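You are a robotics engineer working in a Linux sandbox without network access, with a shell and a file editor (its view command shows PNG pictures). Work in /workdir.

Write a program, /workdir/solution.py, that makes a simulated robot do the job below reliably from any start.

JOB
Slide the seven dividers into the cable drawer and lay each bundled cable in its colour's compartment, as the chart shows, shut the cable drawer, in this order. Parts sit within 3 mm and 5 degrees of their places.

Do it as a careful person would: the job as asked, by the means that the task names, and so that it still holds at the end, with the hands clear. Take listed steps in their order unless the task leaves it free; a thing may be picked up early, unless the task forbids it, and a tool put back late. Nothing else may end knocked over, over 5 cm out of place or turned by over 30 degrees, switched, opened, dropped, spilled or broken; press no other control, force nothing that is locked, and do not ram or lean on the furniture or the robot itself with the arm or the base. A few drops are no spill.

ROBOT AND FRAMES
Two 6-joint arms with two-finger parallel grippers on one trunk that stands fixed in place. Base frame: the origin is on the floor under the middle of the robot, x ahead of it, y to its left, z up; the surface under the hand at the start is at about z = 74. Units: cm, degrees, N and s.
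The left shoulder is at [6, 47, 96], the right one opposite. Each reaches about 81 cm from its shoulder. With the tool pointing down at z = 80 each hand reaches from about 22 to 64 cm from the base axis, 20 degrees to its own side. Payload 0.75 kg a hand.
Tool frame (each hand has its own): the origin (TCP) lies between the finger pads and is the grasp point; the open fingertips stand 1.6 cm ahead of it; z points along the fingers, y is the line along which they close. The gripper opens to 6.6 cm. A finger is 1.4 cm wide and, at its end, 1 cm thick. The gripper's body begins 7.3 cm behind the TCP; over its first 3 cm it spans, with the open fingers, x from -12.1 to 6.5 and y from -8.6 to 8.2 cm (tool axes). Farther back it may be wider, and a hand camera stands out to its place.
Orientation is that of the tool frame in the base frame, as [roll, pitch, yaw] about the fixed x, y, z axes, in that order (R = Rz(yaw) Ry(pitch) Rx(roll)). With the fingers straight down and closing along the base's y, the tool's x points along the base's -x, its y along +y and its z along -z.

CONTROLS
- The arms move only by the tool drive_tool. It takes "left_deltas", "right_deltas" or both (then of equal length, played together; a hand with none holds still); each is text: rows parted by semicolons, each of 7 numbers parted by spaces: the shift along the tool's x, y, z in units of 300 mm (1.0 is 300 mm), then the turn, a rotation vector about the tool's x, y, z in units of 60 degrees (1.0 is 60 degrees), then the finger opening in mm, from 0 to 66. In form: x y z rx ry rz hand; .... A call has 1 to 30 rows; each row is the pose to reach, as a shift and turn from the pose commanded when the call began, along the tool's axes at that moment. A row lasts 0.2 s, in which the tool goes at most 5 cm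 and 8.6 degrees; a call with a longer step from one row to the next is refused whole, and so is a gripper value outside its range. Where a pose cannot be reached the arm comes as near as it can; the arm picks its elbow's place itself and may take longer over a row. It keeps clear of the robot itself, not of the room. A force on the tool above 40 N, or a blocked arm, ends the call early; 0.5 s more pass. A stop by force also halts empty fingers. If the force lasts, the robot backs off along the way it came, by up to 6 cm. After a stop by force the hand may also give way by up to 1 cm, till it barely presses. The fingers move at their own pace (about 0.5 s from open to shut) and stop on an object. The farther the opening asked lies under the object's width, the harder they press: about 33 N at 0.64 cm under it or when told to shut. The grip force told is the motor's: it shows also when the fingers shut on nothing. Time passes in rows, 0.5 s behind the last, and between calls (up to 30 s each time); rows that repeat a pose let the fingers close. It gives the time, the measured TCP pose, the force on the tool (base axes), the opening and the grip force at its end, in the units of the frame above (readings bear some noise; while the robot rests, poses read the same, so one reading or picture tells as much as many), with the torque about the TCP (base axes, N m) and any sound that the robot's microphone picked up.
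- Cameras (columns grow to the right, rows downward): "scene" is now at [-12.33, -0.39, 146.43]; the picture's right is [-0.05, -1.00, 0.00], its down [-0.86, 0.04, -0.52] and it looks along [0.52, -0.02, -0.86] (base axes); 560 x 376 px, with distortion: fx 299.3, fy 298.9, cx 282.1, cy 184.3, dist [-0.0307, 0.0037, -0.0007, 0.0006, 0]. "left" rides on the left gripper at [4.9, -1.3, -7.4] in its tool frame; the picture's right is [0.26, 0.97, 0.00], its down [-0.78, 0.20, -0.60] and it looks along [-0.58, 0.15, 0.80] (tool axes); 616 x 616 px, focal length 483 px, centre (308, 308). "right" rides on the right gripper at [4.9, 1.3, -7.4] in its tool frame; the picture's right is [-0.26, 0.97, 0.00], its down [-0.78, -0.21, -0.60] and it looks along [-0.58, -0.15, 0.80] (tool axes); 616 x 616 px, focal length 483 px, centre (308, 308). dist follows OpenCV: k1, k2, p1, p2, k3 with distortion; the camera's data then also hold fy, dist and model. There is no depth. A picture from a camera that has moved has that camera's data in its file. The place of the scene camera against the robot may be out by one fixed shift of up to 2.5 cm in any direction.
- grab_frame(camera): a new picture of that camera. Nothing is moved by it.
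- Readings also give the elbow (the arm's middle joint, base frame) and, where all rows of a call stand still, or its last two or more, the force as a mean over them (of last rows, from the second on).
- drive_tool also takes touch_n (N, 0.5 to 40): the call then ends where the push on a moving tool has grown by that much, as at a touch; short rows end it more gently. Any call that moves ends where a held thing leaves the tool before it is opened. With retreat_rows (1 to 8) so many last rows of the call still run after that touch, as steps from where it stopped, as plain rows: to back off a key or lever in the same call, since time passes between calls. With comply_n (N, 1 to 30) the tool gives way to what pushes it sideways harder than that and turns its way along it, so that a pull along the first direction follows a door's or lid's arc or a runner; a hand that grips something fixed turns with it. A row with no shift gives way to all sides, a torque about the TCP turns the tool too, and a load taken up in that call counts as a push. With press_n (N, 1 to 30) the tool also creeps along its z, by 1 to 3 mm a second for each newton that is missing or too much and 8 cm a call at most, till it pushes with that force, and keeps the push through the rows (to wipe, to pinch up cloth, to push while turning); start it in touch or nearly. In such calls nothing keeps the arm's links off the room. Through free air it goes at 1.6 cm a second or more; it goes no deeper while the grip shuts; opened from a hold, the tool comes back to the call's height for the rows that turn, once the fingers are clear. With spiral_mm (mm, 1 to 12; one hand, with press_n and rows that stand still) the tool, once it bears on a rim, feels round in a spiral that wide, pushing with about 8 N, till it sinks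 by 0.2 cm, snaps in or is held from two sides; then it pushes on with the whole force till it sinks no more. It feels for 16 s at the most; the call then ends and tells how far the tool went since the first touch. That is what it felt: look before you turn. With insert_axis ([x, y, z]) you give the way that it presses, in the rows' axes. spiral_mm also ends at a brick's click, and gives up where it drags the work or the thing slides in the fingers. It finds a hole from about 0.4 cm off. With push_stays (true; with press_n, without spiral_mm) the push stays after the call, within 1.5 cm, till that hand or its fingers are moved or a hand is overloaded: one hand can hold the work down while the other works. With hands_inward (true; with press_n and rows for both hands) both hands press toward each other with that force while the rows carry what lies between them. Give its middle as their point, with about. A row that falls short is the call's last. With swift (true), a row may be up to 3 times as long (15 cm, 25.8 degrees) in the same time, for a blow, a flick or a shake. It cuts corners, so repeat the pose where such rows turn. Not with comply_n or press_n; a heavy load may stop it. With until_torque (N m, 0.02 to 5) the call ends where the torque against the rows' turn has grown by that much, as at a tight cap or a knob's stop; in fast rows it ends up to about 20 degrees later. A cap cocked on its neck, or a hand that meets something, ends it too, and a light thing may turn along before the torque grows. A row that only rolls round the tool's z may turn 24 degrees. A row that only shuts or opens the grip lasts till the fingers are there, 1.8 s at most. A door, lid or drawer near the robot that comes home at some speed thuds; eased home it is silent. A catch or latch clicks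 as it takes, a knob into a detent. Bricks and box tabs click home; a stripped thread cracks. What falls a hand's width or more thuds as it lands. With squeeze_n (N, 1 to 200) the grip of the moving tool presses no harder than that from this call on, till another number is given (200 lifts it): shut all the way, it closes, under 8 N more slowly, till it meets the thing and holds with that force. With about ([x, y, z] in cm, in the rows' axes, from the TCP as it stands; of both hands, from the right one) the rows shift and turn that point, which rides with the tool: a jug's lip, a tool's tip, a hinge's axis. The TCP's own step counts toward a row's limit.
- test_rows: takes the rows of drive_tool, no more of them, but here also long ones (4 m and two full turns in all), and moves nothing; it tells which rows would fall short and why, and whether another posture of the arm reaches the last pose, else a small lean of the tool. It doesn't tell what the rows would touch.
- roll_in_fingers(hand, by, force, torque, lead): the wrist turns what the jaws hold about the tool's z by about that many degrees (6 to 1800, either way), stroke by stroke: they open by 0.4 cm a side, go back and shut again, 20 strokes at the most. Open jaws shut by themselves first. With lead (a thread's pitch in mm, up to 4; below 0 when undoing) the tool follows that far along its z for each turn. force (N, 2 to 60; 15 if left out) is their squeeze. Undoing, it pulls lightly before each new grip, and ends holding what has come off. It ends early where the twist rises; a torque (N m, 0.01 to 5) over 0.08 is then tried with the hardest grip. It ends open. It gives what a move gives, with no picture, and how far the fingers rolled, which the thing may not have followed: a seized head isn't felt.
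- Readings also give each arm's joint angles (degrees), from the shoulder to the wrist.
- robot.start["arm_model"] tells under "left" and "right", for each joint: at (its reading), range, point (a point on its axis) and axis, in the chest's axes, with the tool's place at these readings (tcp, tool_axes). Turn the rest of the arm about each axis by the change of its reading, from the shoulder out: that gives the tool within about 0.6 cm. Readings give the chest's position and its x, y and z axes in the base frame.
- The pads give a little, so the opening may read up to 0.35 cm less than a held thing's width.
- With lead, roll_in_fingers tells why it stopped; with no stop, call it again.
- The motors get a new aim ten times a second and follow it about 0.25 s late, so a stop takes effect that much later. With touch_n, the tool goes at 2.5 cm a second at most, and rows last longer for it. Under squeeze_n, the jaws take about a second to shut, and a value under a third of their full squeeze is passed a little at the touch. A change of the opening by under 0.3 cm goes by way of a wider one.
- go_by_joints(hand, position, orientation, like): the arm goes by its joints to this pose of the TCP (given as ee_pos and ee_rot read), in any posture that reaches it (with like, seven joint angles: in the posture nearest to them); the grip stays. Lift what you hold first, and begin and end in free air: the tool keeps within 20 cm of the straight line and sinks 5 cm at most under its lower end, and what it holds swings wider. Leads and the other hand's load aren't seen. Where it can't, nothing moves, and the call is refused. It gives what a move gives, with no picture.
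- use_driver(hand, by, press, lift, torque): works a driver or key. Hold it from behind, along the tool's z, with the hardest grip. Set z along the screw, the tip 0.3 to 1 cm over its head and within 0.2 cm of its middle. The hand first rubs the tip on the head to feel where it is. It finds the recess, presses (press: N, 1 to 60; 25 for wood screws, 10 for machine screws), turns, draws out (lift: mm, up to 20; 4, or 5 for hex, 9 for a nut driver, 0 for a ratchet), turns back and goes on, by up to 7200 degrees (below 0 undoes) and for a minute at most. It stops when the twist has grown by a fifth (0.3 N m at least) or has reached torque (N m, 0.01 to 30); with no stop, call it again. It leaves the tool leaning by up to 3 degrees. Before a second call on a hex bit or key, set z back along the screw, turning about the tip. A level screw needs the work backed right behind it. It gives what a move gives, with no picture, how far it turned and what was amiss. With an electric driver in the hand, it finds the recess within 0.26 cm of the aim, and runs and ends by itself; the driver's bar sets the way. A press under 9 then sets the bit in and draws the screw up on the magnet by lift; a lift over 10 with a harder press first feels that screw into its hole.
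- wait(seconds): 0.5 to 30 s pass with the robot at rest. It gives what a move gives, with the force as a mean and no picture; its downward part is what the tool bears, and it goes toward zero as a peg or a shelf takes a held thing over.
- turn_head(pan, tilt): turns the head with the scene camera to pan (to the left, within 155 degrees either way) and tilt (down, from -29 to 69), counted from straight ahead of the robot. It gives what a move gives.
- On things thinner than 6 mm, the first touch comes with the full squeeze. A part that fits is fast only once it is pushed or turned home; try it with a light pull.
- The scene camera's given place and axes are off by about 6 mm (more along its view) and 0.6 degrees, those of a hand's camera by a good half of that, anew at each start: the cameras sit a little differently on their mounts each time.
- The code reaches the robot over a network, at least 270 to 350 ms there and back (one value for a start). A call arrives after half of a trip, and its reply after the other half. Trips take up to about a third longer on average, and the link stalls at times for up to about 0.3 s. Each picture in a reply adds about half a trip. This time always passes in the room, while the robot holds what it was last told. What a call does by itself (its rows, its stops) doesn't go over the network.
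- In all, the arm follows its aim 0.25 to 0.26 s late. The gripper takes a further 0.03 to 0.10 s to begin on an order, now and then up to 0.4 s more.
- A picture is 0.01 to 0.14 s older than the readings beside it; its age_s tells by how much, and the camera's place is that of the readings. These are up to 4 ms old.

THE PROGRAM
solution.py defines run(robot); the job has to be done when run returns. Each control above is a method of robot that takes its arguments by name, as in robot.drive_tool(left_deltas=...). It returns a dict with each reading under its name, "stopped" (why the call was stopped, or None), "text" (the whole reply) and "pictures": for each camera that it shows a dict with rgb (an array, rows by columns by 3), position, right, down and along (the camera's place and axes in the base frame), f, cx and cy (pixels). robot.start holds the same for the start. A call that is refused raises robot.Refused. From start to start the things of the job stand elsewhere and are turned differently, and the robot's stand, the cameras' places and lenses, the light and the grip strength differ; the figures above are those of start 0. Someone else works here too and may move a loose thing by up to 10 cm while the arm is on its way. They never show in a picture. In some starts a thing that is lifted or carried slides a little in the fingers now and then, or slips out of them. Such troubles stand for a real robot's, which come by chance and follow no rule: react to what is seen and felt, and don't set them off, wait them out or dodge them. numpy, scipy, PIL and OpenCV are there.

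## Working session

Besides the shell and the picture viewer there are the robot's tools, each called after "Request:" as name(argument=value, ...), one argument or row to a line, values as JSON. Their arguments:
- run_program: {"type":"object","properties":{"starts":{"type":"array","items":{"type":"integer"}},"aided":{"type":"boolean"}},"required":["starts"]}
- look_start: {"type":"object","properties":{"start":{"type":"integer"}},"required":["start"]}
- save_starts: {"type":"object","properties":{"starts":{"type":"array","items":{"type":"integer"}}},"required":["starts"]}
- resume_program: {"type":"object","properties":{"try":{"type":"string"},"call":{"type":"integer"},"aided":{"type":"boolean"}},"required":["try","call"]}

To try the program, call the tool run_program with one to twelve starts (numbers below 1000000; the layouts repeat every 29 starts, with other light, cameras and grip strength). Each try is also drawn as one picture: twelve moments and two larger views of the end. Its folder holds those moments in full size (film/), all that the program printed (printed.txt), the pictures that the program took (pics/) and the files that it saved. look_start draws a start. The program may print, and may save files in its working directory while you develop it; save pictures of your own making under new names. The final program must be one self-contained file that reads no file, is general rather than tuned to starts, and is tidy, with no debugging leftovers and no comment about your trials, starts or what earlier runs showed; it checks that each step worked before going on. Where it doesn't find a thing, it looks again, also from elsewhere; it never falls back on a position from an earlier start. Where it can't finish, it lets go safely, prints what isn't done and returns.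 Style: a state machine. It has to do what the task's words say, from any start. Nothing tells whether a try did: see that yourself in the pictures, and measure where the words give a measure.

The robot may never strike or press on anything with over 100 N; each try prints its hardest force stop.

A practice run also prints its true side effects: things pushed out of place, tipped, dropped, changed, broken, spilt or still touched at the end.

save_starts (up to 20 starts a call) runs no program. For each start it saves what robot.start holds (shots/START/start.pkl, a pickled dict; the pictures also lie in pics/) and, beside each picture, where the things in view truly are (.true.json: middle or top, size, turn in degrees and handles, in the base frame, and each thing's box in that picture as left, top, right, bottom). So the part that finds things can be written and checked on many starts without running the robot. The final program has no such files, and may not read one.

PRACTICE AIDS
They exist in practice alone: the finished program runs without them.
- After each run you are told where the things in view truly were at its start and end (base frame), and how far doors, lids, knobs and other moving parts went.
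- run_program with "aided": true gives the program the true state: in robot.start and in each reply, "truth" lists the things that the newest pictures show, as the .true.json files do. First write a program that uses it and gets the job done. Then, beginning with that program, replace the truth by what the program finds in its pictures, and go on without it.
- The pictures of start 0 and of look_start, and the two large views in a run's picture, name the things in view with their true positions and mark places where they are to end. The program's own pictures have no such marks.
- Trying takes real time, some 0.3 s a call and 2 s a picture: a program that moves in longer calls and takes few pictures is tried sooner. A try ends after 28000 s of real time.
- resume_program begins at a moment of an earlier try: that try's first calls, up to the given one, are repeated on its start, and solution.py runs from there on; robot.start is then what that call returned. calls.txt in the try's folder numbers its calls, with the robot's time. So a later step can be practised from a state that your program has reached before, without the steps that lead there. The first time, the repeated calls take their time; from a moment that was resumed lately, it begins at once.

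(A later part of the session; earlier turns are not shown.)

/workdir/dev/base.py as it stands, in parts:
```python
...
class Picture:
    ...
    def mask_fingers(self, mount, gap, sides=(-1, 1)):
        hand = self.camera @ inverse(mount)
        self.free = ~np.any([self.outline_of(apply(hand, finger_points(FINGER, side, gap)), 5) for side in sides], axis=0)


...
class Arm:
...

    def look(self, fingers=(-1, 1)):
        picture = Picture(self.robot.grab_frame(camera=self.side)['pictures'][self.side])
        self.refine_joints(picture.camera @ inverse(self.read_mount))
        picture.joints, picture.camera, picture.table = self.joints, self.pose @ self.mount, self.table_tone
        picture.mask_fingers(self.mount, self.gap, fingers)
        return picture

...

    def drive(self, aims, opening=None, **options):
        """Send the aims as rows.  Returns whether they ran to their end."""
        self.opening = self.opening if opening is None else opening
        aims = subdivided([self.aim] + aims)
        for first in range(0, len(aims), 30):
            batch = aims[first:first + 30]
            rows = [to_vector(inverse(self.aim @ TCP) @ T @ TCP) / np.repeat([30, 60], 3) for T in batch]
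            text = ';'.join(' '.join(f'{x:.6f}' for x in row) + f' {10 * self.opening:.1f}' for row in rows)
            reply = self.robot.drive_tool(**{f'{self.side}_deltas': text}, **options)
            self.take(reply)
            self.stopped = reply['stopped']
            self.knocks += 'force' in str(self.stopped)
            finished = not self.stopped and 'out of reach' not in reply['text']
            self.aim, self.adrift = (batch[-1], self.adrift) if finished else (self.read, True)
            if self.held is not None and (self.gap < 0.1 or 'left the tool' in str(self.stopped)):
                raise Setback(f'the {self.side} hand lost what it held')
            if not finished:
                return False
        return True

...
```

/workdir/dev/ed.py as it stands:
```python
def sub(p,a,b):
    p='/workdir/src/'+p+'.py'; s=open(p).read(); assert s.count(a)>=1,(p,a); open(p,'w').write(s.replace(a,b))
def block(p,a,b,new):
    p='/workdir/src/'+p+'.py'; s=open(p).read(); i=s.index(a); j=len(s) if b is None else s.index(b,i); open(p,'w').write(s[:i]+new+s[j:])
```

```bash
cd /workdir && cat > /tmp/e.py <<'E'
import sys; sys.path.insert(0,'dev')
from ed import *
sub('g_arm',', **options','')
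sub('g_arm','def look(self, fingers=(-1, 1)):','def look(self):')
sub('g_arm','picture.mask_fingers(self.mount, self.gap, fingers)','picture.mask_fingers(self.mount, self.gap)')
E
python3 /tmp/e.py; grep -n "" src/*.py | grep -v '#dbg$' | python3 -c "
import sys
for l in sys.stdin:
    f,n,t=l.rstrip('\n').split(':',2)
    if len(t)>120: print(f[4:-3],n,t)"
```

```text
c_z_room 24     return HAND_BODY + [box(-0.5 - 0.37 * back, 0.5 + 0.24 * back, side * gap / 2, side * (gap / 2 + 0.25 + 0.42 * back),
c_z_room 32     """The least distance from the points (last but one axis) to a box given as (frame, half size); negative inside it."""
c_z_room 53                 if (np.abs(apply(frame, (low + high) / 2)) - half - np.abs(frame[:3, :3]) @ (high - low) / 2).max() < reach]
d_vision 54         self.free = ~np.any([self.outline_of(apply(hand, finger_points(FINGER, side, gap)), 5) for side in sides], axis=0)
e_drawer 75     seeds, hiding = [guess, *poses[np.argsort(-outline_scores(picture, poses, edges))[:4]]], DRAWER_SOLIDS + divider_solids(filled)
e_drawer 80     return picture.camera @ fit.T if fit.count > 50 and fit.share > 0.62 and (np.abs(off) < [slide + 0.2, 0.6, 0.6]).all() else None
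f_divider 54     outline, creases = (apply(inverse(about), edges) for edges in divider_edges(apply(inverse(guess), picture.camera[:3, 3])))
f_z_colour 35     cells = np.stack(np.meshgrid(middle[0] + span(half_x, 0.5), middle[1] + span(half_y, 0.5), [TABLE_Z]), -1).reshape(-1, 3)
f_z_colour 54     return np.argmin([np.square((tones[..., None, :] - known) * [0.15, 1, 1]).sum(-1).min(-1) for known in TONES.values()], axis=0)
f_z_colour 115         """Count specks of the table's tone amid this kind as part of it: a white cable takes on the hue of its place."""
f_z_colour 121         """The pose on the plane, within so far of its origin, at which these boxes best cover these kinds; and its score."""
f_zz_scene 54     bands = [[(left + width * (0.5 + 0.1185 * (k - 3.5)), top + height / 2 + rise) for rise in (-2, 0, 2)] for k in range(8)]
f_zz_scene 55     misfits = np.linalg.norm(contrasts(sample(plan.rgb, bands).mean(1) / paper)[:, None] - contrasts(LABEL_COLOURS), axis=2)
f_zz_scene 89     searches = (pose_grid(span(reach, 0.25), span(reach, 0.1), [0], [0], [0], span(swing, 1.5)) for reach, swing in ((0.5, 3), (1.5, 6)))
f_zz_scene 90     divider, fit = max((fit_divider(picture, rack @ in_slot(slots[0]), search, [1, 1, 0.08, 1, 0.2, 4], hiding=[(rack, [RACK_BLOCK])])
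f_zzz_stray 27         woody = (red - blue > 0.15) & (red < 0.36) & (-blue > red + np.clip(0.4 * red - 0.06, -0.02, 0.04)) & (-blue < red + 0.42)
f_zzz_stray 30         explained = cv2.dilate((explained & (self.depths < 500)).astype(np.uint8), np.ones((1 + 2 * int(0.006 * picture.f),) * 2)) > 0
f_zzz_stray 47             rating = rating + np.abs(facing[:, axis]) * DIVIDER.prod() / DIVIDER[axis] * (sample(self.worth, pixels) * shown).mean(1)
f_zzz_stray 55         poses[:, :3, :3], poses[:, :3, 3] = Rotation.from_euler('ZYX', tried[:, 3:], degrees=True).as_matrix(), tried[:, :3]
f_zzz_stray 82         return sum(view.rate(poses) for view in views) / len(views) - 20 * np.abs(lowest - np.clip(lowest, TABLE_Z - 0.1, 82))
f_zzz_stray 84     found = np.array([search_pose(rate, first_tries(views, near, reach, spin, random), random) for spin in (8, 360) * 2])
g_arm 68             return np.array([to_vector(inverse(self.pose_at(q)) @ camera @ inverse(self.mount)) for q, camera in sightings])
g_arm 78         """The posture next to q for this pose; given leeway, or with the wrist nearly straight, one that comes close."""
g_arm 144             q = self.posture_for([pose(target - R @ apply(self.mount, np.array([0, -0.25, 1]) * distance), R)], 2.0, gap=OPEN)
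g_arm 151         lifted = sorted(self.postures(shifted(self.pose_at(q), [0, 0, height])), key=lambda other: np.abs(other - q).max())
g_arm 235         """Give the arm its aim outright.  Rows count from the last aim, which a call that ends early leaves in doubt."""
h_dividers 53     return next((z for z in np.arange(0, 1.6, 0.1) if front.clearance(apply(in_groove(groove, 0, z), hand)) > -0.2), 1.6)
h_dividers 175         for ahead, z, swing, roll, pitch in itertools.product((0, 4), (86, 90, 94), *[(0, 30, 60, 90)] * 2, (0, 20, -20)):
h_dividers 176             place = pose([x + ahead, 0, z], turn('z', -taker.sign * swing) @ turn('y', pitch) @ turn('x', -taker.sign * roll))
h_dividers 234             self.arm.move(*(self.goal(-self.pull, z, -0.05 * self.arm.sign) for z in (4.2, 2.4)), step=0.25, touching=True)
h_dividers 249             self.arm.move(self.goal(-0.2, deepest(self.groove, self.arm.held) - 0.15, -self.aside), step=0.4, touching=True)
h_dividers 252         self.aside = np.clip(self.aside - 0.7 * caught[1], -0.25, 0.25) if abs(caught[1]) > 0.15 else next(self.sidesteps)
i_cables 20     """How the arm can pick up a cable with this grip: (posture, the cable's pose as faced, opening, way out); or None."""
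i_cables 124     """How the drawer can be slid between two depths: (arm, posture, first pose, last pose, shifts of retreat); or None."""
j_job 245             holds += [hold for pair in zip(*([(d, grip) for grip in cross_grips(d)] for d in dividers[:2])) for hold in pair]
j_job 296             attitude(yaw - 11 * arm.sign, lean) for yaw in yaws for lean in (0, -10, 10, 20, 30)], 30)] if q is not None]
j_job 305         """Where to look for a missing divider: where it was last seen, where the head sees spare wood, and elsewhere."""
j_job 316         wooden = [(self.rack, rack_solids(self.slots)[1:]), (self.drawer, divider_solids(self.filled)), (self.open_drawer, [CHART])]
j_job 335         """Take hold of the stray divider; if the fingers find no room round it, empty the rack or move the drawer first."""
j_job 337         self.way = self.room.way_out(apply(self.stray, box_points(DIVIDER_BOX, 1.0)), ('stray', 'table', 'rack', *COLOURS))
j_job 462             self.gentle_grips[colour] = laying_grips(self.nearest_arms(self.compartment(colour)), self.compartment(colour))
j_job 478         """How a cable can be moved to a place from which it gets to its compartment: (arm, grip, picking, place); or None."""
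j_job 498             waiting = [colour for colour in self.order if colour in self.cables and (self.misses[colour] > 2) == troublesome]
j_job 529             leeway = 0.3 if self.room.clearance(apply(cable @ grip, hand_points(opening)), (colour, 'table')) < 0.6 else 1.3
j_job 602         """Look with the hands for the cables that the head does not see: in their compartments, then along the table."""
j_job 620         return sliding([arm for arm in self.nearest_arms(self.drawer) if arm.held is None], self.open_drawer, self.depth, depth)
```

```bash
cd /workdir && ls src dev && wc -l src/*.py solution.py && cat dev/final.sh && for f in src/*.py; do awk -v f=$f 'length($0)>120 && $0 !~ /#dbg$/ {print f":"NR": "$0}' $f; done
```

```text
dev:
P.pkl
ba0.py
ba1.py
ba2.py
base.py
build.sh
c.png
cabs.py
crop.py
e1.py
ed.py
fake.py
final.sh
fing.py
fits.pkl
head.sh
ims.pkl
ins.py
k.py
lab.py
lay.py
ld.py
lg.sh
lib0.py
m.png
m0.png
m12.png
m18.png
m2.py
m24.png
m6.png
mk.sh
mont.py
plot.py
r.png
reach.py
rect.py
sc.py
spy.py
st.py
st2.py
st3.py
sum.py
sw.py
sw0.txt
sw1.txt
t1.py
t_bk.py
t_bl.py
t_blk.py
t_cab.py
t_cal.py
t_ch.py
t_chk.py
t_col.py
t_col2.py
t_div.py
t_dp.py
t_dr.py
t_dv.py
t_dv2.py
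t_end.py
t_far.py
t_fing.py
t_fol.py
t_g.py
t_g2.py
t_head.py
t_ho.py
t_hv.py
t_k.py
t_lab.py
t_lag.py
t_lay.py
t_pl.py
t_rep.py
t_ro.py
t_rt.py
t_sc.py
t_sc0.py
t_sight.py
t_sil.py
t_sl.py
t_st.py
t_sv.py
t_sweep.py
t_take.py
t_tone.py
t_tr.py
t_v.py
v.png
viz.py
x_blind.py
x_cab.py
x_data.py
x_data2.py
x_drop.py
x_dropdata.py
x_hook.py
x_ins.py
x_probe.py
x_push.py
x_rack.py
x_reach.py
x_sing.py
x_slide.py

src:
a_head.py
b_kin.py
c_shapes.py
c_z_room.py
d_vision.py
e_drawer.py
f_divider.py
f_z_colour.py
f_zz_scene.py
f_zzz_stray.py
g_arm.py
h_dividers.py
i_cables.py
j_job.py
    76 src/a_head.py
    46 src/b_kin.py
    85 src/c_shapes.py
    70 src/c_z_room.py
   155 src/d_vision.py
    82 src/e_drawer.py
    63 src/f_divider.py
   197 src/f_z_colour.py
    94 src/f_zz_scene.py
   116 src/f_zzz_stray.py
   342 src/g_arm.py
   268 src/h_dividers.py
   134 src/i_cables.py
   712 src/j_job.py
  2393 solution.py
  4833 total
#!/bin/sh
# tidy build: the sources without the lines that are marked for development
cd /workdir && cat src/*.py | grep -v '#dbg$' | python3 -c "
import sys,re
s=sys.stdin.read(); s=re.sub(r'\n{4,}','\n\n\n',s).rstrip()+'\n'; open('solution.py','w').write(s)" && python3 -m py_compile solution.py && (python3 -m pyflakes solution.py 2>/dev/null; true)
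src/c_z_room.py:24:     return HAND_BODY + [box(-0.5 - 0.37 * back, 0.5 + 0.24 * back, side * gap / 2, side * (gap / 2 + 0.25 + 0.42 * back),
src/c_z_room.py:32:     """The least distance from the points (last but one axis) to a box given as (frame, half size); negative inside it."""
src/c_z_room.py:53:                 if (np.abs(apply(frame, (low + high) / 2)) - half - np.abs(frame[:3, :3]) @ (high - low) / 2).max() < reach]
src/d_vision.py:54:         self.free = ~np.any([self.outline_of(apply(hand, finger_points(FINGER, side, gap)), 5) for side in sides], axis=0)
src/e_drawer.py:75:     seeds, hiding = [guess, *poses[np.argsort(-outline_scores(picture, poses, edges))[:4]]], DRAWER_SOLIDS + divider_solids(filled)
src/e_drawer.py:80:     return picture.camera @ fit.T if fit.count > 50 and fit.share > 0.62 and (np.abs(off) < [slide + 0.2, 0.6, 0.6]).all() else None
src/f_divider.py:54:     outline, creases = (apply(inverse(about), edges) for edges in divider_edges(apply(inverse(guess), picture.camera[:3, 3])))
src/f_z_colour.py:35:     cells = np.stack(np.meshgrid(middle[0] + span(half_x, 0.5), middle[1] + span(half_y, 0.5), [TABLE_Z]), -1).reshape(-1, 3)
src/f_z_colour.py:54:     return np.argmin([np.square((tones[..., None, :] - known) * [0.15, 1, 1]).sum(-1).min(-1) for known in TONES.values()], axis=0)
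src/f_z_colour.py:115:         """Count specks of the table's tone amid this kind as part of it: a white cable takes on the hue of its place."""
src/f_z_colour.py:121:         """The pose on the plane, within so far of its origin, at which these boxes best cover these kinds; and its score."""
src/f_zz_scene.py:54:     bands = [[(left + width * (0.5 + 0.1185 * (k - 3.5)), top + height / 2 + rise) for rise in (-2, 0, 2)] for k in range(8)]
src/f_zz_scene.py:55:     misfits = np.linalg.norm(contrasts(sample(plan.rgb, bands).mean(1) / paper)[:, None] - contrasts(LABEL_COLOURS), axis=2)
src/f_zz_scene.py:89:     searches = (pose_grid(span(reach, 0.25), span(reach, 0.1), [0], [0], [0], span(swing, 1.5)) for reach, swing in ((0.5, 3), (1.5, 6)))
src/f_zz_scene.py:90:     divider, fit = max((fit_divider(picture, rack @ in_slot(slots[0]), search, [1, 1, 0.08, 1, 0.2, 4], hiding=[(rack, [RACK_BLOCK])])
src/f_zzz_stray.py:27:         woody = (red - blue > 0.15) & (red < 0.36) & (-blue > red + np.clip(0.4 * red - 0.06, -0.02, 0.04)) & (-blue < red + 0.42)
src/f_zzz_stray.py:30:         explained = cv2.dilate((explained & (self.depths < 500)).astype(np.uint8), np.ones((1 + 2 * int(0.006 * picture.f),) * 2)) > 0
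src/f_zzz_stray.py:47:             rating = rating + np.abs(facing[:, axis]) * DIVIDER.prod() / DIVIDER[axis] * (sample(self.worth, pixels) * shown).mean(1)
src/f_zzz_stray.py:55:         poses[:, :3, :3], poses[:, :3, 3] = Rotation.from_euler('ZYX', tried[:, 3:], degrees=True).as_matrix(), tried[:, :3]
src/f_zzz_stray.py:82:         return sum(view.rate(poses) for view in views) / len(views) - 20 * np.abs(lowest - np.clip(lowest, TABLE_Z - 0.1, 82))
src/f_zzz_stray.py:84:     found = np.array([search_pose(rate, first_tries(views, near, reach, spin, random), random) for spin in (8, 360) * 2])
src/g_arm.py:68:             return np.array([to_vector(inverse(self.pose_at(q)) @ camera @ inverse(self.mount)) for q, camera in sightings])
src/g_arm.py:78:         """The posture next to q for this pose; given leeway, or with the wrist nearly straight, one that comes close."""
src/g_arm.py:144:             q = self.posture_for([pose(target - R @ apply(self.mount, np.array([0, -0.25, 1]) * distance), R)], 2.0, gap=OPEN)
src/g_arm.py:151:         lifted = sorted(self.postures(shifted(self.pose_at(q), [0, 0, height])), key=lambda other: np.abs(other - q).max())
src/g_arm.py:235:         """Give the arm its aim outright.  Rows count from the last aim, which a call that ends early leaves in doubt."""
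src/h_dividers.py:53:     return next((z for z in np.arange(0, 1.6, 0.1) if front.clearance(apply(in_groove(groove, 0, z), hand)) > -0.2), 1.6)
src/h_dividers.py:175:         for ahead, z, swing, roll, pitch in itertools.product((0, 4), (86, 90, 94), *[(0, 30, 60, 90)] * 2, (0, 20, -20)):
src/h_dividers.py:176:             place = pose([x + ahead, 0, z], turn('z', -taker.sign * swing) @ turn('y', pitch) @ turn('x', -taker.sign * roll))
src/h_dividers.py:234:             self.arm.move(*(self.goal(-self.pull, z, -0.05 * self.arm.sign) for z in (4.2, 2.4)), step=0.25, touching=True)
src/h_dividers.py:249:             self.arm.move(self.goal(-0.2, deepest(self.groove, self.arm.held) - 0.15, -self.aside), step=0.4, touching=True)
src/h_dividers.py:252:         self.aside = np.clip(self.aside - 0.7 * caught[1], -0.25, 0.25) if abs(caught[1]) > 0.15 else next(self.sidesteps)
src/i_cables.py:20:     """How the arm can pick up a cable with this grip: (posture, the cable's pose as faced, opening, way out); or None."""
src/i_cables.py:124:     """How the drawer can be slid between two depths: (arm, posture, first pose, last pose, shifts of retreat); or None."""
src/j_job.py:245:             holds += [hold for pair in zip(*([(d, grip) for grip in cross_grips(d)] for d in dividers[:2])) for hold in pair]
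src/j_job.py:296:             attitude(yaw - 11 * arm.sign, lean) for yaw in yaws for lean in (0, -10, 10, 20, 30)], 30)] if q is not None]
src/j_job.py:305:         """Where to look for a missing divider: where it was last seen, where the head sees spare wood, and elsewhere."""
src/j_job.py:316:         wooden = [(self.rack, rack_solids(self.slots)[1:]), (self.drawer, divider_solids(self.filled)), (self.open_drawer, [CHART])]
src/j_job.py:335:         """Take hold of the stray divider; if the fingers find no room round it, empty the rack or move the drawer first."""
src/j_job.py:337:         self.way = self.room.way_out(apply(self.stray, box_points(DIVIDER_BOX, 1.0)), ('stray', 'table', 'rack', *COLOURS))
src/j_job.py:462:             self.gentle_grips[colour] = laying_grips(self.nearest_arms(self.compartment(colour)), self.compartment(colour))
src/j_job.py:478:         """How a cable can be moved to a place from which it gets to its compartment: (arm, grip, picking, place); or None."""
src/j_job.py:498:             waiting = [colour for colour in self.order if colour in self.cables and (self.misses[colour] > 2) == troublesome]
src/j_job.py:529:             leeway = 0.3 if self.room.clearance(apply(cable @ grip, hand_points(opening)), (colour, 'table')) < 0.6 else 1.3
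src/j_job.py:602:         """Look with the hands for the cables that the head does not see: in their compartments, then along the table."""
src/j_job.py:620:         return sliding([arm for arm in self.nearest_arms(self.drawer) if arm.held is None], self.open_drawer, self.depth, depth)
```

```bash
cd /workdir && cp -r src keep/src_prewrap && cp solution.py keep/solution_prewrap.py && cat src/a_head.py src/b_kin.py src/c_shapes.py src/c_z_room.py src/d_vision.py
```

```text
"""Fit seven dividers into the cable drawer, sort eight cables into it and shut it.

Lengths are in cm and angles in degrees; poses are 4x4 matrices.  A hand's pose is that of the
point midway between its fingertips, with the tool's axes.
"""
import collections
import copy
import itertools
import math

import cv2
import numpy as np
from scipy.optimize import least_squares, linear_sum_assignment
from scipy.spatial.transform import Rotation


# ------------------------------------------------------------------ geometry

def turn(axis, angle):
    c, s = math.cos(math.radians(angle)), math.sin(math.radians(angle))
    return np.array({'x': [[1, 0, 0], [0, c, -s], [0, s, c]],
                     'y': [[c, 0, s], [0, 1, 0], [-s, 0, c]],
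                     'z': [[c, -s, 0], [s, c, 0], [0, 0, 1]]}[axis])


def pose(position=(0, 0, 0), rotation=None):
    T = np.eye(4)
    T[:3, 3] = position
    if rotation is not None:
        T[:3, :3] = rotation
    return T


def inverse(T):
    return pose(-T[:3, :3].T @ T[:3, 3], T[:3, :3].T)


def apply(T, points):
    return np.asarray(points, float) @ T[:3, :3].T + T[:3, 3]


def to_vector(T):
    """Shift and rotation vector of a pose."""
    return np.r_[T[:3, 3], Rotation.from_matrix(T[:3, :3]).as_rotvec(degrees=True)]


def from_vector(v):
    return pose(v[:3], Rotation.from_rotvec(np.array(v[3:]), degrees=True).as_matrix())


def shifted(T, by):
    return pose(by) @ T


def blend(A, B, part):
    return A @ from_vector(part * to_vector(inverse(A) @ B))


def wrap(angle, period=360.0):
    return (angle + period / 2) % period - period / 2


def heading(v):
    return math.degrees(math.atan2(v[1], v[0]))


def level(T, z):
    """The upright pose at height z that lies under this one."""
    return pose([*T[:2, 3], z], turn('z', heading(T[:3, 0])))


def attitude(yaw=0.0, lean=0.0, roll=0.0):
    """Fingers down, then leant so that they point ahead, rolled to the left, and yawed."""
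    return turn('z', yaw) @ turn('x', roll) @ turn('y', 180 - lean)


# ------------------------------------------------------------------ kinematics

UPPER_ARM, FOREARM, WRIST_TO_TCP, TCP_TO_TIP = 30.59, 30.0, 19.97, 1.6
ELBOW_OFFSET = 11.23
SHOULDERS = {'left': np.array([6.0, 47.0, 96.0]), 'right': np.array([6.0, -47.0, 96.0])}
JOINT_SIGNS = {'left': np.array([-1, 1, 1, -1, 1, -1]), 'right': np.ones(6)}
JOINT_LOW = np.array([-172, -100, 14, -172, -102, -172])
JOINT_HIGH = np.array([172, 68.5, 175, 172, 123, 172])


def elbow_and_wrist(side, q):
    waist = turn('z', q[0])
    elbow = SHOULDERS[side] + UPPER_ARM * waist @ turn('y', q[1] + ELBOW_OFFSET)[:, 2]
    return elbow, elbow + FOREARM * waist @ turn('y', q[1] + q[2])[:, 2]


def forward(side, q):
    """The fingertips' pose at these joint angles."""
    R = turn('z', q[0]) @ turn('y', q[1] + q[2]) @ turn('z', q[3]) @ turn('y', q[4]) @ turn('z', q[5])
    return pose(elbow_and_wrist(side, q)[1] + (WRIST_TO_TCP + TCP_TO_TIP) * R[:, 2], R)


def postures(side, T):
    """The joint angles that give this pose, one set for each way of bending the wrist; none if it is too far."""
    w = T[:3, 3] - (WRIST_TO_TCP + TCP_TO_TIP) * T[:3, 2] - SHOULDERS[side]
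    d = np.linalg.norm(w)
    if not 5 < d < UPPER_ARM + FOREARM:
        return []
    slope = np.degrees(np.arccos(w[2] / d))
    upper = slope - np.degrees(np.arccos((UPPER_ARM ** 2 + d * d - FOREARM ** 2) / (2 * UPPER_ARM * d)))
    fore = slope + np.degrees(np.arccos((FOREARM ** 2 + d * d - UPPER_ARM ** 2) / (2 * FOREARM * d)))
    M = (turn('z', heading(w)) @ turn('y', fore)).T @ T[:3, :3]
    arm = [heading(w), upper - ELBOW_OFFSET, fore - upper + ELBOW_OFFSET]
    roll, spin = heading(M[:, 2]), heading([-M[2, 0], M[2, 1]])
    bend = np.degrees(np.arccos(np.clip(M[2, 2], -1, 1)))
    return [np.array(arm + [roll, bend, spin]), np.array(arm + [wrap(roll + 180), -bend, wrap(spin + 180)])]


def in_range(q):
    return (q > JOINT_LOW).all() and (q < JOINT_HIGH).all()


def nearest_posture(side, T, like):
    return min(postures(side, T), key=lambda q: np.abs(q - like).sum(), default=None)


# ------------------------------------------------------------------ shapes of the things

COLOURS = ('white', 'grey', 'black', 'blue', 'green', 'yellow', 'pink', 'red')
TABLE_Z = 74.0

# The drawer's frame: origin in the middle of its floor, x towards its back.
FLOOR_Z = 75.8
PITCH = 6.0
HALF_INSIDE, BLOCK_X, BLOCK_TOP, WALL_TOP, GROOVE = 7.53, 7.0, 3.6, 4.0, 0.46
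PANEL_X, PANEL_Y, PANEL_FOOT, PANEL_TOP = -9.09, 24.96, -0.78, 5.42
SIDE_IN, SIDE_OUT, BACK_OUT = 23.81, 24.78, 8.27
CABINET_X, CABINET_Y, CABINET_OPENING, CABINET_TOP = 7.95, 26.75, 5.8, 7.35
LABEL_WIDTH, LABEL_HEIGHT, LABEL_X, LABEL_Z = 3.63, 1.83, 6.95, 2.235

# A divider's frame: origin in its middle, x along it, z up.
DIVIDER = np.array([14.9, 0.4, 4.0])
DIVIDER_BOX = np.array([-DIVIDER / 2, DIVIDER / 2])


def compartment_y(index):
    return (3.5 - index) * PITCH


def groove_y(index):
    return (3 - index) * PITCH


def box(x0, x1, y0, y1, z0, z1):
    return np.sort([[x0, y0, z0], [x1, y1, z1]], axis=0)


def divider_solids(grooves):
    return [box(-HALF_INSIDE, HALF_INSIDE, groove_y(k) - 0.25, groove_y(k) + 0.25, 0, DIVIDER[2]) for k in grooves]


def label_corners(index):
    corners = np.array([[0, 1, 1], [0, -1, 1], [0, -1, -1], [0, 1, -1]]) * [0, LABEL_WIDTH / 2, LABEL_HEIGHT / 2]
    return corners + [LABEL_X, compartment_y(index), LABEL_Z]


LABEL_RIMS = np.array([(c[k - 1], c[k]) for c in map(label_corners, range(len(COLOURS))) for k in range(4)])
GROOVE_RIMS = np.array([[[BLOCK_X, groove_y(k) + side * GROOVE / 2, z] for z in (0.2, BLOCK_TOP - 0.2)]
                        for k in range(7) for side in (-1, 1)])


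def drawer_shape():
    """The drawer's clearly visible edges and the solid boxes that may hide them."""
    edges, solids = list(LABEL_RIMS), []
    for index in range(len(COLOURS)):
        low, high = compartment_y(index) + np.array([-1, 1]) * (PITCH - GROOVE) / 2
        edges.append(([BLOCK_X, low, 0], [BLOCK_X, high, 0]))
        solids.append(box(BLOCK_X, HALF_INSIDE, low, high, 0, BLOCK_TOP))
    for s in (-1, 1):
        edges += [([-HALF_INSIDE, s * y, WALL_TOP], [BLOCK_X, s * y, WALL_TOP]) for y in (SIDE_IN, SIDE_OUT)]
        edges.append(([-BLOCK_X, s * SIDE_IN, 0], [BLOCK_X, s * SIDE_IN, 0]))
        edges.append(([PANEL_X, s * PANEL_Y, PANEL_TOP], [-HALF_INSIDE, s * PANEL_Y, PANEL_TOP]))
        solids.append(box(-HALF_INSIDE, BACK_OUT, s * SIDE_IN, s * SIDE_OUT, -0.5, WALL_TOP))
    for x, z in ((BACK_OUT, WALL_TOP), (-HALF_INSIDE, PANEL_TOP), (PANEL_X, PANEL_FOOT)):
        edges.append(([x, -SIDE_IN, z], [x, SIDE_IN, z]))
    solids.append(FRONT_PANEL)
    solids.append(box(-HALF_INSIDE, BACK_OUT, -SIDE_IN, SIDE_IN, -0.5, 0))
    return np.array(edges, float), solids


FRONT_PANEL = box(PANEL_X, -HALF_INSIDE, -PANEL_Y, PANEL_Y, PANEL_FOOT, PANEL_TOP)
HANDLE = box(-13.1, PANEL_X, -6.5, 6.5, 3.0, 4.2)
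CABINET = box(CABINET_X, CABINET_X + 20, -CABINET_Y, CABINET_Y, -2, CABINET_TOP)
CABINET_ROOF = box(CABINET_X, CABINET_X + 20, -CABINET_Y, CABINET_Y, CABINET_OPENING, CABINET_TOP)
CHART = box(CABINET_X + 1, CABINET_X + 20, -23, 23, 0, 42)
DRAWER_EDGES, DRAWER_SOLIDS = drawer_shape()
TRAVEL = 17.0


# The hand's frame: origin between the fingertips.  The finger on the +y side, at no opening:
FINGER = np.array([[0.52, 0, 0], [-0.52, 0, 0], [0.52, 0.25, 0], [-0.52, 0.25, 0], [1.7, 2.75, -6],
                   [1.9, 0.65, -6], [-2.7, 0.6, -6], [-2.7, 1.6, -6], [2.4, 2.9, -7.2], [2.4, 0.7, -7.2]])
FINGER_BASE = np.array([[x, y, -6.1] for x in (-1.5, 0.2, 1.9) for y in (3.4, 4.2)])
FINGER_OUTLINE = np.array([[[0.515, 0, 0], [-0.515, 0, 0]], [[0.515, 0, 0], [0.909, 0.914, -2]],
                           [[-0.515, 0, 0], [-1.229, 0.198, -2]]])


def finger_points(points, side, gap):
    return (np.asarray(points, float) + [0, gap / 2, 0]) * [1, side, 1]


# ------------------------------------------------------------------ keeping clear

HAND_BODY = [box(-3.5, 3.5, -8.6, 8.6, -13, -8.9), box(3, 6.5, -3.5, 3.5, -13, -8.9),
             box(-12.1, -3, -3.5, 3.5, -16, -9.5), box(-3.5, 3.5, -3.5, 3.5, -24, -13)]
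LINK_RADIUS = 4.0
TABLE = box(-100, 200, -200, 200, 0, TABLE_Z)
STAND = [box(-40, 17.9, -70, 70, 0, 83)] + [box(-2, 13, y - 7, y + 7, 0, z + 2) for _, y, z in SHOULDERS.values()]


def box_points(solid, spacing):
    """Points along the edges of a box."""
    axes = [np.linspace(low, high, 2 + int((high - low) / spacing)) for low, high in solid.T]
    points = np.stack(np.meshgrid(*axes), -1).reshape(-1, 3)
    return points[((points == solid[0]) | (points == solid[1])).sum(1) >= 2]


def hand_points(gap):
    ridges = np.array([[FINGER[a], FINGER[b]] for a, b in ((0, 5), (1, 6), (2, 4), (3, 7))])
    finger = np.concatenate([ridges[:, 0] + part * (ridges[:, 1] - ridges[:, 0]) for part in np.arange(0, 1.5, 0.125)])
    return np.concatenate([finger_points(np.r_[finger, FINGER_BASE], side, gap) for side in (-1, 1)] + [BODY_POINTS])


def hand_solids(gap):
    return HAND_BODY + [box(-0.5 - 0.37 * back, 0.5 + 0.24 * back, side * gap / 2, side * (gap / 2 + 0.25 + 0.42 * back),
                            -back, 1.5 - back) for side in (-1, 1) for back in np.arange(1.5, 9.1, 1.5)]


BODY_POINTS = np.concatenate([box_points(solid, 2.5) for solid in HAND_BODY])


def distance_to(solid, points):
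    """The least distance from the points (last but one axis) to a box given as (frame, half size); negative inside it."""
    beyond = np.abs(apply(solid[0], points)) - solid[1]
    return (np.sqrt(np.square(np.maximum(beyond, 0)).sum(-1)) + np.minimum(beyond.max(-1), 0)).min(-1)


class Room:
    """What the arms keep clear of: named groups of boxes."""

    def __init__(self):
        self.groups = {}

    def put(self, name, T, boxes):
        self.groups[name] = [(inverse(T @ pose(solid.mean(0))), (solid[1] - solid[0]) / 2) for solid in boxes]

    def remove(self, name):
        self.groups.pop(name, None)

    def near(self, points, reach, ignore):
        """The boxes that may lie within this reach of the points."""
        low, high = points.reshape(-1, 3).min(0), points.reshape(-1, 3).max(0)
        return [(frame, half) for name, group in self.groups.items() if name not in ignore for frame, half in group
                if (np.abs(apply(frame, (low + high) / 2)) - half - np.abs(frame[:3, :3]) @ (high - low) / 2).max() < reach]

    def clearance(self, points, ignore=()):
        """The least distance from the points (last but one axis) to anything; negative inside it."""
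        distances = [distance_to(solid, points) for solid in self.near(points, 8, ignore)]
        return np.min([np.full(points.shape[:-2], 20.0), *distances], axis=0)

    def way_out(self, outline, ignore):
        """The shifts that lift a thing clear, if need be from under the drawer's handle or front; or None."""
        needs = [(solid, min(0.6, distance_to(solid, outline) - 0.35)) for solid in self.near(outline, 14, ignore)]
        for back, low, drift in itertools.product(range(0, 13, 2), (1.4, 0.2), (1, 0)):
            way = np.array([[0, 0, 0], [0, 0, low], [-back, 0, low], [-back - drift, 0, 4.6], [-back - drift, 0, 8]])
            swept = outline + np.linspace(way[:-1], way[1:], 8).reshape(-1, 1, 3)
            if all(distance_to(solid, swept).min() > needed for solid, needed in needs):
                return way[1:-1]
        return None


# ------------------------------------------------------------------ pictures and model fitting

USUAL_TABLE = np.array([5.1, 0.05, -0.18])


class Picture:
    """A picture without distortion.

    `camera` is its pose, `table` the tone that the table has in it; `free` is False where fingers hide the view."""

    def __init__(self, data):
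        rgb = np.ascontiguousarray(data['rgb'])
        self.f, self.centre = float(data['f']), np.float32([data['cx'], data['cy']]) - 0.5
        if 'dist' in data:
            K = np.array([[self.f, 0, self.centre[0]], [0, data['fy'], self.centre[1]], [0, 0, 1]])
            square = np.array([[self.f, 0, self.centre[0]], [0, self.f, self.centre[1]], [0, 0, 1]])
            rgb = cv2.undistort(rgb, K, np.array(data['dist'], float), None, square)
        self.rgb = cv2.GaussianBlur(rgb.astype(np.float32), (0, 0), 0.6)
        axes = np.array([data['right'], data['down'], data['along']]).T
        self.camera = pose(data['position'], Rotation.from_matrix(axes).as_matrix())
        self.free, self.table = np.ones(rgb.shape[:2], bool), USUAL_TABLE

    def pixels(self, points):
        """Where points given in the camera's frame fall."""
        return self.centre + self.f * points[..., :2] / np.maximum(points[..., 2:], 0.1)

    def project(self, points):
        return self.pixels(apply(inverse(self.camera), points))

    def shows(self, pixels, margin=4):
        (rows, columns), u, v = self.free.shape, pixels[..., 0], pixels[..., 1]
        inside = (u > margin) & (u < columns - 1 - margin) & (v > margin) & (v < rows - 1 - margin)
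        return inside & self.free[(v * inside).astype(int), (u * inside).astype(int)]

    def on_level(self, pixels, z):
        """The points at height z that these pixels look at."""
        rays = np.concatenate([(pixels - self.centre) / self.f, np.ones_like(pixels[..., :1])], -1)
        rays = rays @ self.camera[:3, :3].T
        return self.camera[:3, 3] + rays * (z - self.camera[2, 3]) / np.minimum(rays[..., 2:], -0.02)

    def outline_of(self, points, margin=0):
        """The pixels that a convex thing covers, given points on its edges."""
        covered, seen = np.zeros(self.free.shape, np.uint8), apply(inverse(self.camera), points)
        if (seen[:, 2] > 1).any():
            cv2.fillConvexPoly(covered, cv2.convexHull(self.pixels(seen[seen[:, 2] > 1]).round().astype(np.int32)), 1)
        return cv2.dilate(covered, np.ones((2 * margin + 1,) * 2, np.uint8)) > 0

    def mask(self, T, solids, margin=5):
        for solid in solids:
            self.free &= ~self.outline_of(apply(T, box_points(solid, 1.0)), margin)

    def mask_fingers(self, mount, gap, sides=(-1, 1)):
        hand = self.camera @ inverse(mount)
        self.free = ~np.any([self.outline_of(apply(hand, finger_points(FINGER, side, gap)), 5) for side in sides], axis=0)


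def sample(image, pixels):
    pixels = np.asarray(pixels, np.float32)
    grid = pixels.reshape(len(pixels), -1, 2)
    values = cv2.remap(image, grid, None, cv2.INTER_LINEAR, borderMode=cv2.BORDER_REPLICATE)
    return values.reshape(pixels.shape[:-1] + image.shape[2:])


def edge_points(edges, spacing):
    """Points spread along the edges, and the edges' directions there."""
    lengths = np.linalg.norm(edges[:, 1] - edges[:, 0], axis=1)
    counts = np.maximum(3, lengths / spacing).astype(int)
    which = np.repeat(np.arange(len(edges)), counts)
    part = np.concatenate([np.arange(1, n + 1) / (n + 1) for n in counts])[:, None]
    start, along = edges[which, 0], edges[which, 1] - edges[which, 0]
    return start + part * along, along / lengths[which, None]


def unhidden(eye, points, hiding):
    """Which points show from the eye, past these groups of boxes: (pose, boxes)."""
    shown = np.ones(len(points), bool)
    for T, solids in ((T, np.array(solids)) for T, solids in hiding if len(solids)):
        start = apply(inverse(T), eye)
        rays = (apply(inverse(T), points) - start)[:, None] + 1e-9
        a, b = (solids[:, 0] + 0.02 - start) / rays, (solids[:, 1] - 0.02 - start) / rays
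        enter, leave = np.minimum(a, b).max(2), np.maximum(a, b).min(2)
        shown &= ~((enter < leave) & (enter < 1) & (leave > 0)).any(1)
    return shown


def edge_strength(picture, pixels, along, radius):
    """Colour contrast across each point's edge, at offsets of up to `radius` pixels."""
    normals = along[:, ::-1] * [1, -1]
    offsets = np.arange(-radius - 1, radius + 1.01, 0.25)
    line = pixels[:, None] + offsets[:, None] * normals[:, None]
    values = sum(sample(picture.rgb, line + k * along[:, None]) for k in (-3, -1.5, 0, 1.5, 3)) / 5
    values /= values.mean(1, keepdims=True) + 15
    return np.linalg.norm(values[:, 4:] - values[:, :-4], axis=2), offsets[2:-2], normals


def find_edges(picture, pixels, along, radius):
    """The strongest edge near each point: its pixel, the normal, and whether there is one."""
    strength, offsets, normals = edge_strength(picture, pixels, along, radius)
    peaks = np.zeros_like(strength)
    inner = strength[:, 2:-2]
    peaks[:, 2:-2] = inner * (inner >= strength[:, 1:-3]) * (inner >= strength[:, 3:-1])
    best = np.clip((peaks / (1 + (offsets / radius) ** 2)).argmax(1), 2, len(offsets) - 3)
    before, at, after = (strength[np.arange(len(best)), best + k] for k in (-2, 0, 2))
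    shift = offsets[best] + np.clip(0.25 * (before - after) / (before - 2 * at + after - 1e-6), -0.3, 0.3)
    return pixels + shift[:, None] * normals, normals, peaks[np.arange(len(best)), best] > 0.035


def adjust(picture, T, points, pixels, normals, prior, weight, noise):
    """Move T (thing to camera) so that the points fall on the pixels, as measured along the normals."""
    for _ in range(5):
        seen = apply(T, points)
        errors = ((picture.pixels(seen) - pixels) * normals).sum(1)
        slope = np.c_[normals, -(normals * seen[:, :2]).sum(1) / seen[:, 2]] * picture.f / seen[:, 2:] @ T[:3, :3]
        J = np.c_[slope, np.radians(np.cross(points, slope))]
        trust = J.T / (noise ** 2 + errors ** 2)
        information = trust @ J + weight
        T = T @ from_vector(-np.linalg.solve(information, trust @ errors + weight @ to_vector(inverse(prior) @ T)))
    return T, errors, information


class Fit:
    """A thing's pose in the camera's frame, refined until its edges lie on those of the picture.

    `hiding` lists groups of boxes, with their poses in the thing's frame, that may hide some of the edges."""

    def __init__(self, picture, T, edges, hiding, spread, radii, prior=None, spacing=0.4):
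        prior = T if prior is None else prior
        weight = np.diag(1 / np.square(spread)) if np.ndim(spread) == 1 else np.linalg.inv(spread)
        points, directions = edge_points(edges, spacing)
        self.T, self.count, self.share, self.covariance = T, 0, 0.0, np.linalg.inv(weight)
        for radius in radii:
            pixels = picture.pixels(apply(self.T, points))
            use = picture.shows(pixels) & (apply(self.T, points)[:, 2] > 2)
            use[use] = unhidden(inverse(self.T)[:3, 3], points[use], hiding)
            if use.sum() < 8:
                return
            along = picture.pixels(apply(self.T, points[use] + 0.01 * directions[use])) - pixels[use]
            along /= np.linalg.norm(along, axis=1, keepdims=True) + 1e-12
            found, normals, ok = find_edges(picture, pixels[use], along, radius)
            self.T, errors, information = adjust(picture, self.T, points[use][ok], found[ok], normals[ok],
                                                 prior, weight, max(0.5, radius / 4))
            self.count = int((np.abs(errors) < 0.8).sum())
            self.share, self.covariance = self.count / use.sum(), np.linalg.inv(information)


def fit_mount(pictures, mount, gap):
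    """The camera's pose on the hand, corrected by where the open fingers stand dark in all the pictures."""
    shadow = copy.copy(pictures[0])
    shadow.rgb = np.minimum(np.max([p.rgb.max(2) for p in pictures], axis=0), 130)[..., None].repeat(3, 2)
    shadow.free = np.ones_like(shadow.free)
    edges = np.concatenate([finger_points(FINGER_OUTLINE, side, gap) for side in (-1, 1)])
    fit = Fit(shadow, inverse(mount), edges, [], [0.5, 0.5, 0.3, 0.3, 0.3, 0.3], (45, 20, 8, 3, 2), spacing=0.08)
    return inverse(fit.T) if fit.share > 0.5 else None
```

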